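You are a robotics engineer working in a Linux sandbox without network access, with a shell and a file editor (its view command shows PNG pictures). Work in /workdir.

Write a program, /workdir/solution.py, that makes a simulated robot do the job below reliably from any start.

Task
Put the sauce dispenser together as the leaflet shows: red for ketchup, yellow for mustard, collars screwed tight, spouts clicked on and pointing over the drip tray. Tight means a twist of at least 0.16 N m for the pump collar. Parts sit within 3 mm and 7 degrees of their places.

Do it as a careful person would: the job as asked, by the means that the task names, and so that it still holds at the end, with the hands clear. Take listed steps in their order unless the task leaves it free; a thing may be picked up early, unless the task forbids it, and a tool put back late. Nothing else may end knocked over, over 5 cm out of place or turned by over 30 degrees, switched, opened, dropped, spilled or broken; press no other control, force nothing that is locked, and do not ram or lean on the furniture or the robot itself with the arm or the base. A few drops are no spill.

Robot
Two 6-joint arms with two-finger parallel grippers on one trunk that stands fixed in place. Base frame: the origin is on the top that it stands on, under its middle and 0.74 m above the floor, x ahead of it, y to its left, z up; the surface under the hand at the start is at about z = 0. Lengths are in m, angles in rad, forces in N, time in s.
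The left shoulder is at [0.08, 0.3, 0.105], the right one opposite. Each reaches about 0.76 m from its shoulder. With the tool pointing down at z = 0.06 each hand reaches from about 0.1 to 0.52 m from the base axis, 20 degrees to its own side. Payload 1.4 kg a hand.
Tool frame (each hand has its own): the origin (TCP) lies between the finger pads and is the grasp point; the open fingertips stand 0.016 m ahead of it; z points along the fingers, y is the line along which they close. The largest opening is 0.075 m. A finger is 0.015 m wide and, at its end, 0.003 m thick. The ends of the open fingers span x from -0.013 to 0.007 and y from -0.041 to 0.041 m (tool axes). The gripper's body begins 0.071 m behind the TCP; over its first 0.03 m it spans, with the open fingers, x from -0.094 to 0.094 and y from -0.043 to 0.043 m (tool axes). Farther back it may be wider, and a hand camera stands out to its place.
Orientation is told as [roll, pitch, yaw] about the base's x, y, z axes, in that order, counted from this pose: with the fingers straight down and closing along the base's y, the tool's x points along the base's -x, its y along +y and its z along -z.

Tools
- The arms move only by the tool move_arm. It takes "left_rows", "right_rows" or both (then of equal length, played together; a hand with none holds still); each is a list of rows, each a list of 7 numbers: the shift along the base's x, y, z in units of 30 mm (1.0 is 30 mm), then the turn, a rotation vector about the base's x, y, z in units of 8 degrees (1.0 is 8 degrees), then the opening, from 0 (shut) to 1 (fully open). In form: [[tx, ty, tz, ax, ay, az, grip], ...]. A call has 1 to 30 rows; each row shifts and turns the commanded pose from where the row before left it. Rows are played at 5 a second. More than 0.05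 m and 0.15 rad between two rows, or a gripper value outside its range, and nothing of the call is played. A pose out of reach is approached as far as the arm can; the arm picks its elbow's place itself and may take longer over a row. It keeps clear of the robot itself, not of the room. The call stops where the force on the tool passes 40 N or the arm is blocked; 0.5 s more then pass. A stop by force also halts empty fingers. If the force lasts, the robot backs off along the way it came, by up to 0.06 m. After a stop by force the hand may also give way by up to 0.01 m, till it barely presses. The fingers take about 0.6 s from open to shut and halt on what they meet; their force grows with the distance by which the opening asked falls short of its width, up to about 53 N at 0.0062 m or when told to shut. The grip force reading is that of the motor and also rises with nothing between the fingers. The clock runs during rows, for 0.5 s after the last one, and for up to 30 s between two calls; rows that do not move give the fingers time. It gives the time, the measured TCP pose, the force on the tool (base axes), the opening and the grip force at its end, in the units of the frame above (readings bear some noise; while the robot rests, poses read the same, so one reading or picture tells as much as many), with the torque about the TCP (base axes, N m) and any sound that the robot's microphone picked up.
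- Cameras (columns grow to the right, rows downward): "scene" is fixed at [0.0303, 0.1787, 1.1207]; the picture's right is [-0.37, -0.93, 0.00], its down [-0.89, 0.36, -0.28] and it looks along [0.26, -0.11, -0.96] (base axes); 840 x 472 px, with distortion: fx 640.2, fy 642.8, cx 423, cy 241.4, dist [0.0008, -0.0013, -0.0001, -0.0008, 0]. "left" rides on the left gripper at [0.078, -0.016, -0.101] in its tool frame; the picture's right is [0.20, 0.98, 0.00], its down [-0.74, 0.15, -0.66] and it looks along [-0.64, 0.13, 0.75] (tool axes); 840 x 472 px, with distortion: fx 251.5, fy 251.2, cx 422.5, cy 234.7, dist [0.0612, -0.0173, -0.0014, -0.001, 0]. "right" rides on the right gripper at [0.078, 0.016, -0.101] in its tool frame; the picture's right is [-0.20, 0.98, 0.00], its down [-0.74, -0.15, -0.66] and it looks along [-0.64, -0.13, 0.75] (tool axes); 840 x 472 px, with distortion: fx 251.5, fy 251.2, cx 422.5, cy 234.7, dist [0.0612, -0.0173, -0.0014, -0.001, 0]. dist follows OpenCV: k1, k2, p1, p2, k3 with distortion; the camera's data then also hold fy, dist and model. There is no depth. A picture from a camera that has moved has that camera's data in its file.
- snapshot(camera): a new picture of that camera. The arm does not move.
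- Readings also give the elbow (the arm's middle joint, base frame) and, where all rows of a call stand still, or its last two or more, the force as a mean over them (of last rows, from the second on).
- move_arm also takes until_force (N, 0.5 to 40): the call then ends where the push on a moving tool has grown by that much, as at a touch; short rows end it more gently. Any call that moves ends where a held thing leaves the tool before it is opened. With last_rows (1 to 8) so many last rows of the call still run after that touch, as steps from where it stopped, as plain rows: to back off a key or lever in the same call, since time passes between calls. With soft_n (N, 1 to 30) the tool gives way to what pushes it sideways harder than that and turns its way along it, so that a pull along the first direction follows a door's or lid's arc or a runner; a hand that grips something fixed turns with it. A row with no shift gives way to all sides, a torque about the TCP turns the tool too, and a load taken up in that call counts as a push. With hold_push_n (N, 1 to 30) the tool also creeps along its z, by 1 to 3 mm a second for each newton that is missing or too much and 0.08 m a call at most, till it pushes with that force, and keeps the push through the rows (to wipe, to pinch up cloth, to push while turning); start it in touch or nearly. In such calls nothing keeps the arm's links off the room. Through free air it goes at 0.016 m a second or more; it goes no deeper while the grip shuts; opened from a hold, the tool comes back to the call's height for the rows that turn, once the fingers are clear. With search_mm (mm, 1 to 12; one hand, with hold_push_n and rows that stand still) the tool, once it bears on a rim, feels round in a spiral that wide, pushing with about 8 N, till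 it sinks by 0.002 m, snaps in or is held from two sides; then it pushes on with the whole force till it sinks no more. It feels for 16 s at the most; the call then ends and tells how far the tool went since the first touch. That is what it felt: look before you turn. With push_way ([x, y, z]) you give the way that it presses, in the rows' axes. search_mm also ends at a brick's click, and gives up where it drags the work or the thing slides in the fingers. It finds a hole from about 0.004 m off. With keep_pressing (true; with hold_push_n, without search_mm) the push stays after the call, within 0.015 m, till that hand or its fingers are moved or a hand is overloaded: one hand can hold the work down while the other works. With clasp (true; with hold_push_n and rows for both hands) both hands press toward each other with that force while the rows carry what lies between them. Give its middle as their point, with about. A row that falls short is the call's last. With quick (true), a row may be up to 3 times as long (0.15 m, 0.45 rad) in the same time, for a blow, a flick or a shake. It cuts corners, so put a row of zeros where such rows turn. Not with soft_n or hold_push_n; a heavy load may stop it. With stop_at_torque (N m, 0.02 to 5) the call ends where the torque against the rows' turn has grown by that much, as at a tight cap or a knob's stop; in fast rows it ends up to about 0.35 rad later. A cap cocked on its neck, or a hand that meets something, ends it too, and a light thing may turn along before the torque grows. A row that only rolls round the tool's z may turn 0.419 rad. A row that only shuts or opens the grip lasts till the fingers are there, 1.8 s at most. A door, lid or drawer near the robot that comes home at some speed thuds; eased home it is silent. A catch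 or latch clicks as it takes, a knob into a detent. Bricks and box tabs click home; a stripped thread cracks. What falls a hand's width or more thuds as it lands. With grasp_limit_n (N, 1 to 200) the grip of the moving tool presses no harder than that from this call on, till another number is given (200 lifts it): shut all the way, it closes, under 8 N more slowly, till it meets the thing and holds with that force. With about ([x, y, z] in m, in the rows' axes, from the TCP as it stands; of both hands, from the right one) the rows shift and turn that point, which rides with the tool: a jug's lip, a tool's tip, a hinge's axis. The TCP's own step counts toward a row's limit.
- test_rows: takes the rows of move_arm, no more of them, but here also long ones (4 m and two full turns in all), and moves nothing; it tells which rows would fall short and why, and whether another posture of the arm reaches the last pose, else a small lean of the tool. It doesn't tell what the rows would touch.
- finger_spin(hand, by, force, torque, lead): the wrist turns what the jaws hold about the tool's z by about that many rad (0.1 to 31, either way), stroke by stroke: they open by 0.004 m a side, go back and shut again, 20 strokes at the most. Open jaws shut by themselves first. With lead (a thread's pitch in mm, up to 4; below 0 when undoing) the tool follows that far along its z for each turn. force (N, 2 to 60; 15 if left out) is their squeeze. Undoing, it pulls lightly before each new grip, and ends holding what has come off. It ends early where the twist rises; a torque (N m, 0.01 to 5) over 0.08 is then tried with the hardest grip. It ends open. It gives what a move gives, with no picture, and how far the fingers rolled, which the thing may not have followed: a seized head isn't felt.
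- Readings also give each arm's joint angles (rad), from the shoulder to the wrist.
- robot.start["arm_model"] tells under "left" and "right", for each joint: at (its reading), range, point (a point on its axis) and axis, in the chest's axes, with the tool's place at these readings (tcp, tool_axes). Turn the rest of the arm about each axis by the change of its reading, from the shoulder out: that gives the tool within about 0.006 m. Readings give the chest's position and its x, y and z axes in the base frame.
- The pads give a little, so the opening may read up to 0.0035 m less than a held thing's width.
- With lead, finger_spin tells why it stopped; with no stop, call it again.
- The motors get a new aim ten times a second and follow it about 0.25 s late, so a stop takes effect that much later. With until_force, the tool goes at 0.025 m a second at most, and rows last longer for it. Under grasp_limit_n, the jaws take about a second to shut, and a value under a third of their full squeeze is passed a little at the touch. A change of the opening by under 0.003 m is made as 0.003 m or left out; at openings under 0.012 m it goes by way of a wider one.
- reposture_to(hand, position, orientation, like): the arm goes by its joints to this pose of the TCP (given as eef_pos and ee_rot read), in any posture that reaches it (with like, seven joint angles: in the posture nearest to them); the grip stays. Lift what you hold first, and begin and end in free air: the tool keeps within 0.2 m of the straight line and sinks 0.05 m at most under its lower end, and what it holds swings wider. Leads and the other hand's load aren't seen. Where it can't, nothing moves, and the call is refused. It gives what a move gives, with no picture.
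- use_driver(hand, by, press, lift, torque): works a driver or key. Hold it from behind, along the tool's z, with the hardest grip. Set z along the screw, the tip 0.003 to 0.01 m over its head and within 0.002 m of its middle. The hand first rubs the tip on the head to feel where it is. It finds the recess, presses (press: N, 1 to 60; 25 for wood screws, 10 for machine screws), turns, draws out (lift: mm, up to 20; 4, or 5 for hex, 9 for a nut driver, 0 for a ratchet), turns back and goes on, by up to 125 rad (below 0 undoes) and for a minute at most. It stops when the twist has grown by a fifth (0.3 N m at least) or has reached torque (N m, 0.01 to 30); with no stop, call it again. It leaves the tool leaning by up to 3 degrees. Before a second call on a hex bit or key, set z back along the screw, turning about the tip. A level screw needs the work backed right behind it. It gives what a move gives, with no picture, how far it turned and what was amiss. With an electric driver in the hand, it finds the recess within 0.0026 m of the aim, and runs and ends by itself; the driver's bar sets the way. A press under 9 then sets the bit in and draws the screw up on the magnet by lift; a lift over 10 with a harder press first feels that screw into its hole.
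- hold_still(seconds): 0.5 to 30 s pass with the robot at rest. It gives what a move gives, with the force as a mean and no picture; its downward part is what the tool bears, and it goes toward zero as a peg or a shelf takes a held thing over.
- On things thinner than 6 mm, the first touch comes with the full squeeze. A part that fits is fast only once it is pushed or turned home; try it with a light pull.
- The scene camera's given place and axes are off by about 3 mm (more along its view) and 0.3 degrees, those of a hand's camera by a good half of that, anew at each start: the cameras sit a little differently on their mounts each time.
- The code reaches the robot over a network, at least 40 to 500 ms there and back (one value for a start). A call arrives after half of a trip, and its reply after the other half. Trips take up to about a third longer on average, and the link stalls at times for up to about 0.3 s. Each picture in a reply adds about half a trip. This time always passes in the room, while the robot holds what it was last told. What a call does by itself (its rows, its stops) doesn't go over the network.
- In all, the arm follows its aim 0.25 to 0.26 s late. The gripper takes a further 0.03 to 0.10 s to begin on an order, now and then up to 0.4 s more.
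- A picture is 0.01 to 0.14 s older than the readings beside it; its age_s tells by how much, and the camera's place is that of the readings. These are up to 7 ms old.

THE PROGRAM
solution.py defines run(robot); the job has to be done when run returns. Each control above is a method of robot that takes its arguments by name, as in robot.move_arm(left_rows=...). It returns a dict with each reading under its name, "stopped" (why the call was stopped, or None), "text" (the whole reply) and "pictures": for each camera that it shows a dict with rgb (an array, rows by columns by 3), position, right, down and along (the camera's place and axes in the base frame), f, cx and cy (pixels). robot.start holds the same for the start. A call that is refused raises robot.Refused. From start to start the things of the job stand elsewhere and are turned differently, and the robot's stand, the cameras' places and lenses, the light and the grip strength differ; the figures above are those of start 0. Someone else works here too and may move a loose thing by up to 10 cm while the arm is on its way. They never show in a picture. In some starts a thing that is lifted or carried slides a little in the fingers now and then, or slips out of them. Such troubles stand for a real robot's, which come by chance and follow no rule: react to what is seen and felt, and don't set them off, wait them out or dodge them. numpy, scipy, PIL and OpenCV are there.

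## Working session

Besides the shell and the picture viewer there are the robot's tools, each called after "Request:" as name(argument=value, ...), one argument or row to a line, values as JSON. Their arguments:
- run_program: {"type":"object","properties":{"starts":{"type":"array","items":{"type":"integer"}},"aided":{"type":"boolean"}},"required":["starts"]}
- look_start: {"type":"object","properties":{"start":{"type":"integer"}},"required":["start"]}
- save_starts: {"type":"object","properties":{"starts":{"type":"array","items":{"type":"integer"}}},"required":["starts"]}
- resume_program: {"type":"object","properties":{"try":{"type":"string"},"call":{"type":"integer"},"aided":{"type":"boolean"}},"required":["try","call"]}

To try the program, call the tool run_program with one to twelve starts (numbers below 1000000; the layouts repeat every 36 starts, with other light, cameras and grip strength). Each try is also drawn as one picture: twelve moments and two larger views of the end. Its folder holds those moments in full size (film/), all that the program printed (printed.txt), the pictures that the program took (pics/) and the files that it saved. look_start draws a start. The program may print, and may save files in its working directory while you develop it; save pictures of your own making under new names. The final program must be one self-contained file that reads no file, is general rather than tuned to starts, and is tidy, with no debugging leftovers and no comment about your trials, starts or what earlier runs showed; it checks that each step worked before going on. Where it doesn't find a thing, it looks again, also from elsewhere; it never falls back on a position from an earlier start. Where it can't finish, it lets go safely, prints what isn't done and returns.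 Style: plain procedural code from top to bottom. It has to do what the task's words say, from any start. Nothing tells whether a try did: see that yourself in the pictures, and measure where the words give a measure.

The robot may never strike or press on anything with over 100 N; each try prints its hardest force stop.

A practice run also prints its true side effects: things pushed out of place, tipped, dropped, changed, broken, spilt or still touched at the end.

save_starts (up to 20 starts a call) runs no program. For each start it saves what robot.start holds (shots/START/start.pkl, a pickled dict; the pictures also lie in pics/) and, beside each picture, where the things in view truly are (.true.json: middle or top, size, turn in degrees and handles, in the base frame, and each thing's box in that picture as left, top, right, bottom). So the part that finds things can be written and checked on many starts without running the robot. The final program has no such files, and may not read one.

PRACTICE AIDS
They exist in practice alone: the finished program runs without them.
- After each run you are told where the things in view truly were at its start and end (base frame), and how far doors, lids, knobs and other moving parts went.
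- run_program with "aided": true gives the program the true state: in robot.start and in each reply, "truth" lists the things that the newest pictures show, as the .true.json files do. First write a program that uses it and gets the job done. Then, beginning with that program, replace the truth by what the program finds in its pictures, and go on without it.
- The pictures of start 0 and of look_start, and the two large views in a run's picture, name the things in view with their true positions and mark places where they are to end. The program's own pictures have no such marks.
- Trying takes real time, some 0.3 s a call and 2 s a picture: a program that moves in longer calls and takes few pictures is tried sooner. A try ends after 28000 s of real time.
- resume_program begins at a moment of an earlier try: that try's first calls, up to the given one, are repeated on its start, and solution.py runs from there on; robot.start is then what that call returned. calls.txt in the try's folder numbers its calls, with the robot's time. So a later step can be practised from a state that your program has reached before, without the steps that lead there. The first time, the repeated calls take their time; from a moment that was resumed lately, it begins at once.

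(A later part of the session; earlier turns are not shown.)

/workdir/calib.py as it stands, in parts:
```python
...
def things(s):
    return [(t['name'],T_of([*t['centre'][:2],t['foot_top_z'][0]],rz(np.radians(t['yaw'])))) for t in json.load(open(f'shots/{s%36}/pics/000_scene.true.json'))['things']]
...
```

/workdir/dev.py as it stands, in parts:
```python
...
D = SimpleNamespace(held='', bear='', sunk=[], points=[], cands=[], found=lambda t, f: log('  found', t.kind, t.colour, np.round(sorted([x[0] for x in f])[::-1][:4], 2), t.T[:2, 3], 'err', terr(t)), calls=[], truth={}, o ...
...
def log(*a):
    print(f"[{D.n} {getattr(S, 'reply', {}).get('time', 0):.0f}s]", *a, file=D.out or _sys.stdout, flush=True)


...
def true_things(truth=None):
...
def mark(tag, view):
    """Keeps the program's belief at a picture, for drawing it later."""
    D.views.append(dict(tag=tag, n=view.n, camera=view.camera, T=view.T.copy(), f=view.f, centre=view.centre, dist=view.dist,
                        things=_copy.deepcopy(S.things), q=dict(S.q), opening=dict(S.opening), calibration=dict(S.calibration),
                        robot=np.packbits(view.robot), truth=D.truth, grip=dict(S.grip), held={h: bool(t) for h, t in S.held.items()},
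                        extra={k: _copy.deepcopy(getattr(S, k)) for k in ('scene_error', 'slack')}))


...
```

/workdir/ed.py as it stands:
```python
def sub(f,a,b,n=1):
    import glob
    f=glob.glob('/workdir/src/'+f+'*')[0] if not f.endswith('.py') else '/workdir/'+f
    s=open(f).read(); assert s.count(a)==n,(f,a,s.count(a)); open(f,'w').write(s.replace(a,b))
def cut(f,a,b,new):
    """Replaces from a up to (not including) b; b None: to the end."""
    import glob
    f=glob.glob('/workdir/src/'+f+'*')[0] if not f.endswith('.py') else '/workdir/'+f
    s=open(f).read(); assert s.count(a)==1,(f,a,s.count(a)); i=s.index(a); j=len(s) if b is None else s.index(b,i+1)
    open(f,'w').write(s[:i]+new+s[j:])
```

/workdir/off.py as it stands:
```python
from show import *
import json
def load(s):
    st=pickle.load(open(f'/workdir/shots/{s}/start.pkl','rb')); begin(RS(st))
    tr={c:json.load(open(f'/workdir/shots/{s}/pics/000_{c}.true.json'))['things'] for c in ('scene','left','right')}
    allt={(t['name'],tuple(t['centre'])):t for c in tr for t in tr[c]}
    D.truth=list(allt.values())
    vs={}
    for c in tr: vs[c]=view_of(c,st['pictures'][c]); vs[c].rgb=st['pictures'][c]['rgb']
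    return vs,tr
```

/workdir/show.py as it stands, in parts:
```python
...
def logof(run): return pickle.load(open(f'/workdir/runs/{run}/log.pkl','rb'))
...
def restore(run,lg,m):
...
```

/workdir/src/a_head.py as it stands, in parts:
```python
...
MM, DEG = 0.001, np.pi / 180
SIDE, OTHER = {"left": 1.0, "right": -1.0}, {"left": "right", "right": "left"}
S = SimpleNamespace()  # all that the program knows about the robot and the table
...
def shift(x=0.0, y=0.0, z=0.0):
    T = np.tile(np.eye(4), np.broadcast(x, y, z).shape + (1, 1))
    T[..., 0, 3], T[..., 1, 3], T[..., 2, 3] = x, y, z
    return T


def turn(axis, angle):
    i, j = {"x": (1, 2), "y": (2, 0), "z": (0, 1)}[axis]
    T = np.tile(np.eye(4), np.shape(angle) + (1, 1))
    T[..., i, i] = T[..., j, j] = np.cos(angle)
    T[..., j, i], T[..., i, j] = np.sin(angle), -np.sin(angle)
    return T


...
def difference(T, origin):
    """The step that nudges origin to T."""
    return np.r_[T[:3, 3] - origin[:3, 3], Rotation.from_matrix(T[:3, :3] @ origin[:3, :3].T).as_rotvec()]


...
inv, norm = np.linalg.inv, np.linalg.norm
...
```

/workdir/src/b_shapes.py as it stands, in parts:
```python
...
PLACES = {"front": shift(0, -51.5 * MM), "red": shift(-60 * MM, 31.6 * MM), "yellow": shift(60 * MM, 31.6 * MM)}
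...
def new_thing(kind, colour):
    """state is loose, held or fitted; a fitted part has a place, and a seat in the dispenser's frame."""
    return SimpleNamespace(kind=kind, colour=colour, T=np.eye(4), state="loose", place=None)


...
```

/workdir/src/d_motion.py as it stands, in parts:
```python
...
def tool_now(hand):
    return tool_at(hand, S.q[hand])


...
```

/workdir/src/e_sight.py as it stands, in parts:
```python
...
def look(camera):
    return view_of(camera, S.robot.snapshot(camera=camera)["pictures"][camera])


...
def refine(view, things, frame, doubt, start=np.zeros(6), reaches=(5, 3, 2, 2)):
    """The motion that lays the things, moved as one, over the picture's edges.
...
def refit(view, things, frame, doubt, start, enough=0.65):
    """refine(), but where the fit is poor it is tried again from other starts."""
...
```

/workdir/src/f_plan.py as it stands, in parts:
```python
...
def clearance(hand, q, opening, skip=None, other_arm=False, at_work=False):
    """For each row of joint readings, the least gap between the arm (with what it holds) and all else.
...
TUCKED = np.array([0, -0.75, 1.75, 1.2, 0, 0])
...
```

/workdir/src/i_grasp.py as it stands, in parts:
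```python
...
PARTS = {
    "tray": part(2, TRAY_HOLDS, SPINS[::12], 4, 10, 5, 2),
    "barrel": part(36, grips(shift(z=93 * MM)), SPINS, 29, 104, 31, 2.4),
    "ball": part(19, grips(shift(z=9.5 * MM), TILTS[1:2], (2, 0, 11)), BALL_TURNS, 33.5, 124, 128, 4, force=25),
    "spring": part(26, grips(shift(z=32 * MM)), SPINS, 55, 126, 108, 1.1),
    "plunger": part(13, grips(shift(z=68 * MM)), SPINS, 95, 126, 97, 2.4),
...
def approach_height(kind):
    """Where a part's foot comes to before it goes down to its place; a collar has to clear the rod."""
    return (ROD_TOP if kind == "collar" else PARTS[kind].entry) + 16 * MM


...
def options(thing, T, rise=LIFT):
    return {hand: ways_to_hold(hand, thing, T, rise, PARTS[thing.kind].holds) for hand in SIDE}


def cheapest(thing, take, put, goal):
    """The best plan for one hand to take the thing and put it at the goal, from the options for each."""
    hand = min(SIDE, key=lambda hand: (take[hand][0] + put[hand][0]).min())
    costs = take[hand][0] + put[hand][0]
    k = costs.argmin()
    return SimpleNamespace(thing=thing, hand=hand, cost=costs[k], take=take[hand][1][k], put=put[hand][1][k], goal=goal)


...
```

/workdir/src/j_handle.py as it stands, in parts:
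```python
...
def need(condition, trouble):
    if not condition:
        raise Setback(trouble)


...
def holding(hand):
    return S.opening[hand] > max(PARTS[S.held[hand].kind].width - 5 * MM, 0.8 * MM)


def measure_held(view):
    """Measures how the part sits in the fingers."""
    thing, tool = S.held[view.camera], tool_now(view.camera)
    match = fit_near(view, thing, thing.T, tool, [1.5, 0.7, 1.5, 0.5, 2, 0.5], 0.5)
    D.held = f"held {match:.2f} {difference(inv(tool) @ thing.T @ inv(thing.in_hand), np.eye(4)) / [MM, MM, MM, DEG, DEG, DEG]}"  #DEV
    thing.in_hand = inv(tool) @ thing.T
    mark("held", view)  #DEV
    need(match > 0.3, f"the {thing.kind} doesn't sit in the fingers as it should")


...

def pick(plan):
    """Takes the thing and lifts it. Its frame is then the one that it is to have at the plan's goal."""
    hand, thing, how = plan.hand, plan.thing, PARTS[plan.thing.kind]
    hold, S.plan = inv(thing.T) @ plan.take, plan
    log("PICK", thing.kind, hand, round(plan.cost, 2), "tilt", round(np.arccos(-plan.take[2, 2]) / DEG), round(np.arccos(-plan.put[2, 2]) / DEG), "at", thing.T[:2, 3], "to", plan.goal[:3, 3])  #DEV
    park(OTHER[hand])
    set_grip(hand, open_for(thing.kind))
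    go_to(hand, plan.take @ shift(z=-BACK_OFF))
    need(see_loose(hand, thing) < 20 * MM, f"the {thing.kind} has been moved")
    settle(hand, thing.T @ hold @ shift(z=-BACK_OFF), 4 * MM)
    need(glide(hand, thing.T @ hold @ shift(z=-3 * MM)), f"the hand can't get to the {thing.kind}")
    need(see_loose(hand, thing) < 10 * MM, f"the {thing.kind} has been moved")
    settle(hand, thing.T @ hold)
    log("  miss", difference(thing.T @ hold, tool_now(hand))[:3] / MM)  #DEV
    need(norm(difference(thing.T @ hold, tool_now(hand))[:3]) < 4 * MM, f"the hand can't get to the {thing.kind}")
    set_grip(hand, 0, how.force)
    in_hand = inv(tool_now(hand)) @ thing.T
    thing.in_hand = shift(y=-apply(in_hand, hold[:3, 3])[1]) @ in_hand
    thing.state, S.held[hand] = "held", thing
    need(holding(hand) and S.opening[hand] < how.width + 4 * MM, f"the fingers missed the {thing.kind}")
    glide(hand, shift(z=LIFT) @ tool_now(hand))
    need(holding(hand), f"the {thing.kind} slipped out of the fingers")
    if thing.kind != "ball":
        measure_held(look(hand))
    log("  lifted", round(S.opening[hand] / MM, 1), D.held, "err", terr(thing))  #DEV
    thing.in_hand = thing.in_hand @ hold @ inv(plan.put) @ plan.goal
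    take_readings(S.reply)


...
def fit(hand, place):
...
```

```bash
cd /workdir && cat > t2.py <<'EOF'
"""Plan feasibility for all layouts, from the true places."""
from off import *
D.out=open('/dev/null','w')
for s in [int(a) for a in sys.argv[1:]] or range(36):
    vs,tr=load(s); S.things=[]; S.missing=[]
    for k,T,x in true_things():
        t=new_thing(k,None); t.T=T; S.things.append(t)
        if k=='dispenser': S.dispenser=t
    if not any(t.kind=='dispenser' for t in S.things): print(s,'no dispenser'); continue
    for h in SIDE: S.q[h]=TUCKED+[.9*SIDE[h],0,0,0,0,0]
    out=[]
    for kind in PARTS:
        for t in [t for t in S.things if t.kind==kind]:
            take=options(t,t.T); res=[]
            for place in (['front'] if kind=='tray' else ['red','yellow']):
                goal=S.dispenser.T@PLACES[place]@shift(z=PARTS[kind].release)
                put=options(t,goal,approach_height(kind)-PARTS[kind].release)
                res.append((cheapest(t,take,put,goal).cost,min(put[h][0].min() for h in SIDE)))
            tk=min(take[h][0].min() for h in SIDE); res=np.array(res)
            if tk>4 or res[:,1].max()>4: out.append(f"{kind}@{t.T[0,3]:.2f},{t.T[1,3]:.2f} take {tk:.1f} put {res[:,1].max():.1f}")
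            elif res[:,0].min()>7: out.append('d:'+kind[:3])
        S.things=[t for t in S.things if t.kind!=kind]
    print(s,*out,sep='; ',flush=True)
print(clearance('left',S.q['left'][None],.075))
EOF
time python3 t2.py
```

```text
0; d:spo
1
2
3; d:tra; plunger@0.78,0.18 take inf put 0.8; d:spo
4
5; d:spo
6; d:spo
7; tray@0.78,0.31 take inf put 0.8; d:spo
8; d:spo
9
10
11
12; d:tra; collar@0.83,0.36 take inf put 0.7; d:spo
13; d:spo
14; d:spo
15
16
17; spring@0.48,0.03 take inf put 0.7; d:spo
18; d:spo
19; d:spo
20
21; d:col; d:spo
22; d:spo
23
24; d:spo
25; tray@0.78,0.19 take inf put 1.0; spout@0.59,0.01 take inf put 0.7; d:spo
26; d:spo
27; d:spo; d:spo
28
29; d:spo
30
31
32; d:spo
33; d:spo; d:spo
34; d:spo
35
[0.06]
real	0m27.246s
user	0m26.963s
sys	0m0.163s
```

```bash
cd /workdir && cat > t.py <<'EOF'
from ed import *
cut('j','def measure_held(view):','def pick(plan):','''def fit_held(view, enough):
    """The motion in the fingers that lays the held part best over the picture, and how well."""
    thing, tool = S.held[view.camera], tool_now(view.camera)
    doubt = [1.5, 0.7, 1.5, 0.5, 2, 0.5]
    fits = [refit(view, [thing], tool, doubt, np.zeros(6), enough)]
    for drop in (3, 6, 10):
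        slid = SimpleNamespace(**{**vars(thing), "T": shift(z=-drop * MM) @ thing.T})
        others, S.things = S.things, [other for other in S.things if other is not thing]
        motion, match = refine(view, [slid], tool, doubt)
        S.things = others
        fits.append((motion @ shift(z=-drop * MM), match - 0.04))
    return max(fits, key=lambda fit: fit[1])


def check_held(view, gain=0.1):
    """Measures how the part sits in the fingers, and takes that if it fits the picture better by the gain."""
    thing, tool = S.held[view.camera], tool_now(view.camera)
    need(holding(view.camera), f"the {thing.kind} slipped out of the fingers")
    before = refine(view, [thing], tool, [0.3] * 6, reaches=(2, 2))[1]
    motion, match = fit_held(view, 0.5)
    D.held = f"held {before:.2f} {match:.2f} {difference(motion @ tool, tool) / [MM, MM, MM, DEG, DEG, DEG]}"  #DEV
    if match > before + gain:
        log("    slid?", D.held) if gain > 0 else mark("held", view)  #DEV
        thing.T = motion @ thing.T
        thing.in_hand = inv(tool) @ thing.T
    need(max(before, match) > 0.3, f"the {thing.kind} doesn't sit in the fingers as it should")


''')
sub('j','measure_held(look(hand))','check_held(look(hand), -1)')
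EOF
python3 t.py; cat > t.py <<'EOF'
from cp import *
D.out=open('/dev/null','w')
for run in ('019_start21','019_start4'):
    lg=logof(run)
    for m in lg['views']:
        if m['tag'] not in('high',): continue
        v=restore(run,lg,m); hand=m['camera']; t=[t for t in S.things if t.state=='held'][0]
        if t.kind=='ball': continue
        S.held[hand]=t; T0=t.T.copy(); out=[]
        tool=tool_now(hand)
        for name,P in (('0',np.eye(4)),('z2',shift(z=2*MM)),('z5',shift(z=5*MM)),('z9',shift(z=9*MM)),('p2',tool@turn('y',2*DEG)@inv(tool)),('p6',tool@turn('y',-6*DEG)@inv(tool)),('x2',tool@shift(x=2*MM)@inv(tool))):
            t.T=P@T0
            try: check_held(v)
            except Setback as e: out.append('X')
            e=(t.T[:3,3]-T0[:3,3])/MM
            out.append(f"{name} {D.held[6:9]}>{D.held[11:14]} {norm(e[:2]):.1f},{e[2]:.0f}")
        print(m['n'],t.kind[:4],*out,sep=' | ')
EOF
time python3 t.py
```

```text
44 | tray | 0 .51>.85 0.4,-3 | z2 .62>.88 1.2,2 | z5 .36>.86 1.3,3 | z9 .20>.78 0.7,-1 | p2 .76>.81 0.9,-1 | p6 .71>.71 2.6,3 | x2 .43>.85 1.1,1
97 | barr | 0 .85>.85 0.0,0 | z2 .57>.80 0.0,-0 | z5 .53>.80 0.0,-0 | z9 .50>.87 0.5,1 | p2 .59>.85 0.1,-0 | p6 .50>.73 3.3,0 | x2 .46>.86 0.2,0
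130 | barr | 0 .80>.79 0.0,0 | z2 .51>.80 0.4,0 | z5 .49>.76 0.0,-0 | z9 .49>.80 0.7,1 | p2 .63>.79 0.1,-0 | p6 .47>.59 3.9,0 | x2 .43>.80 0.2,0
208 | spri | 0 .62>.64 0.0,0 | z2 .61>.62 0.0,2 | z5 .60>.62 0.0,5 | z9 .53>.62 0.0,9 | p2 .60>.64 1.4,-0 | p6 .57>.62 4.3,0 | x2 .56>.60 1.8,-1
239 | spri | 0 .66>.68 0.0,0 | z2 .59>.62 0.0,2 | z5 .62>.60 0.0,5 | z9 .61>.63 0.0,9 | p2 .67>.69 1.4,-0 | p6 .57>.62 4.1,0 | x2 .59>.61 1.8,-1
284 | plun | 0 .94>.94 0.0,0 | z2 .46>.88 0.2,-0 | z5 .46>.94 0.2,0 | z9 .42>.93 0.5,0 | p2 .36>.93 0.0,-0 | p6 .44>.93 0.1,-0 | x2 .37>.92 0.0,0
299 | plun | 0 .91>.90 0.0,0 | z2 .43>.87 0.2,-0 | z5 .47>.87 0.2,-0 | z9 .47>.90 1.0,1 | p2 .35>.91 0.4,-0 | p6 .47>.90 0.4,0 | x2 .33>.92 0.4,0
330 | plun | 0 .91>.95 0.0,0 | z2 .81>.90 0.0,2 | z5 .48>.90 0.8,-0 | z9 .40>.90 0.8,-0 | p2 .54>.95 0.7,-0 | p6 .37>.70 2.9,-2 | x2 .43>.94 0.4,0
361 | plun | 0 .86>.92 0.0,0 | z2 .46>.90 0.8,-1 | z5 .42>.90 0.8,-1 | z9 .44>.90 0.8,-1 | p2 .44>.85 0.2,0 | p6 .36>.93 0.6,-0 | x2 .42>.92 0.3,-0
395 | plun | 0 .92>.94 0.0,0 | z2 .44>.89 0.1,-0 | z5 .46>.89 0.1,-0 | z9 .43>.89 0.1,-0 | p2 .48>.95 0.1,-0 | p6 .40>.88 0.2,0 | x2 .47>.91 0.2,0
422 | coll | 0 .76>.77 0.0,0 | z2 .24>.77 0.2,1 | z5 .19>.81 0.2,0 | z9 .21>.79 0.7,1 | p2 .61>.78 0.2,-0 | p6 .54>.66 1.3,-1 | x2 .23>.82 0.1,0
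50 | tray | 0 .69>.84 0.4,0 | z2 .63>.81 0.2,1 | z5 .69>.88 0.3,6 | z9 .22>.84 0.4,6 | p2 .79>.81 0.8,-1 | p6 .34>.68 3.2,3 | x2 .62>.81 0.3,1
62 | tray | 0 .51>.73 0.5,0 | z2 .61>.72 0.6,-0 | z5 .56>.72 0.6,-0 | z9 .31>.78 0.8,8 | p2 .69>.72 0.8,-1 | p6 .26>.56 3.1,3 | x2 .49>.72 1.4,1
89 | barr | 0 .80>.79 0.0,0 | z2 .48>.78 0.0,-0 | z5 .48>.78 0.0,-0 | z9 .41>.78 0.0,-0 | p2 .60>.79 0.1,-0 | p6 .43>.65 1.6,0 | x2 .41>.81 0.2,0
124 | barr | 0 .47>.78 1.2,-3 | z2 .51>.78 1.2,-3 | z5 .40>.82 1.6,-2 | z9 .43>.81 1.9,-2 | p2 .62>.76 1.2,-3 | p6 .27>.82 1.3,-3 | x2 .72>.81 1.8,-1
211 | spri | 0 .53>.54 0.0,0 | z2 .47>.55 0.0,2 | z5 .48>.49 0.0,5 | z9 .42>.56 1.2,0 | p2 .51>.50 1.0,0 | p6 .48>.59 3.9,-7 | x2 .50>.50 1.5,-1
261 | spri | 0 .53>.52 0.0,0 | z2 .44>.59 1.4,-6 | z5 .50>.51 0.0,5 | z9 .39>.56 2.2,0 | p2 .52>.54 1.0,0 | p6 .51>.57 3.0,-0 | x2 .50>.54 1.6,-1
350 | spri | 0 .51>.50 0.0,0 | z2 .54>.54 0.0,2 | z5 .44>.49 0.0,5 | z9 .35>.49 1.3,-0 | p2 .47>.52 1.3,-0 | p6 .46>.55 3.9,1 | x2 .48>.55 1.4,-1
369 | spri | 0 .52>.54 0.0,0 | z2 .52>.55 0.0,2 | z5 .45>.55 6.4,2 | z9 .36>.49 0.7,-0 | p2 .51>.55 1.3,-0 | p6 .48>.52 3.9,1 | x2 .47>.50 1.4,-1
388 | spri | 0 .49>.51 0.0,0 | z2 .52>.52 0.0,2 | z5 .43>.53 0.0,5 | z9 .34>.48 0.6,-0 | p2 .49>.50 1.3,-0 | p6 .47>.54 3.9,1 | x2 .47>.49 1.4,-1
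real	0m14.749s
user	0m16.107s
sys	0m0.775s
```

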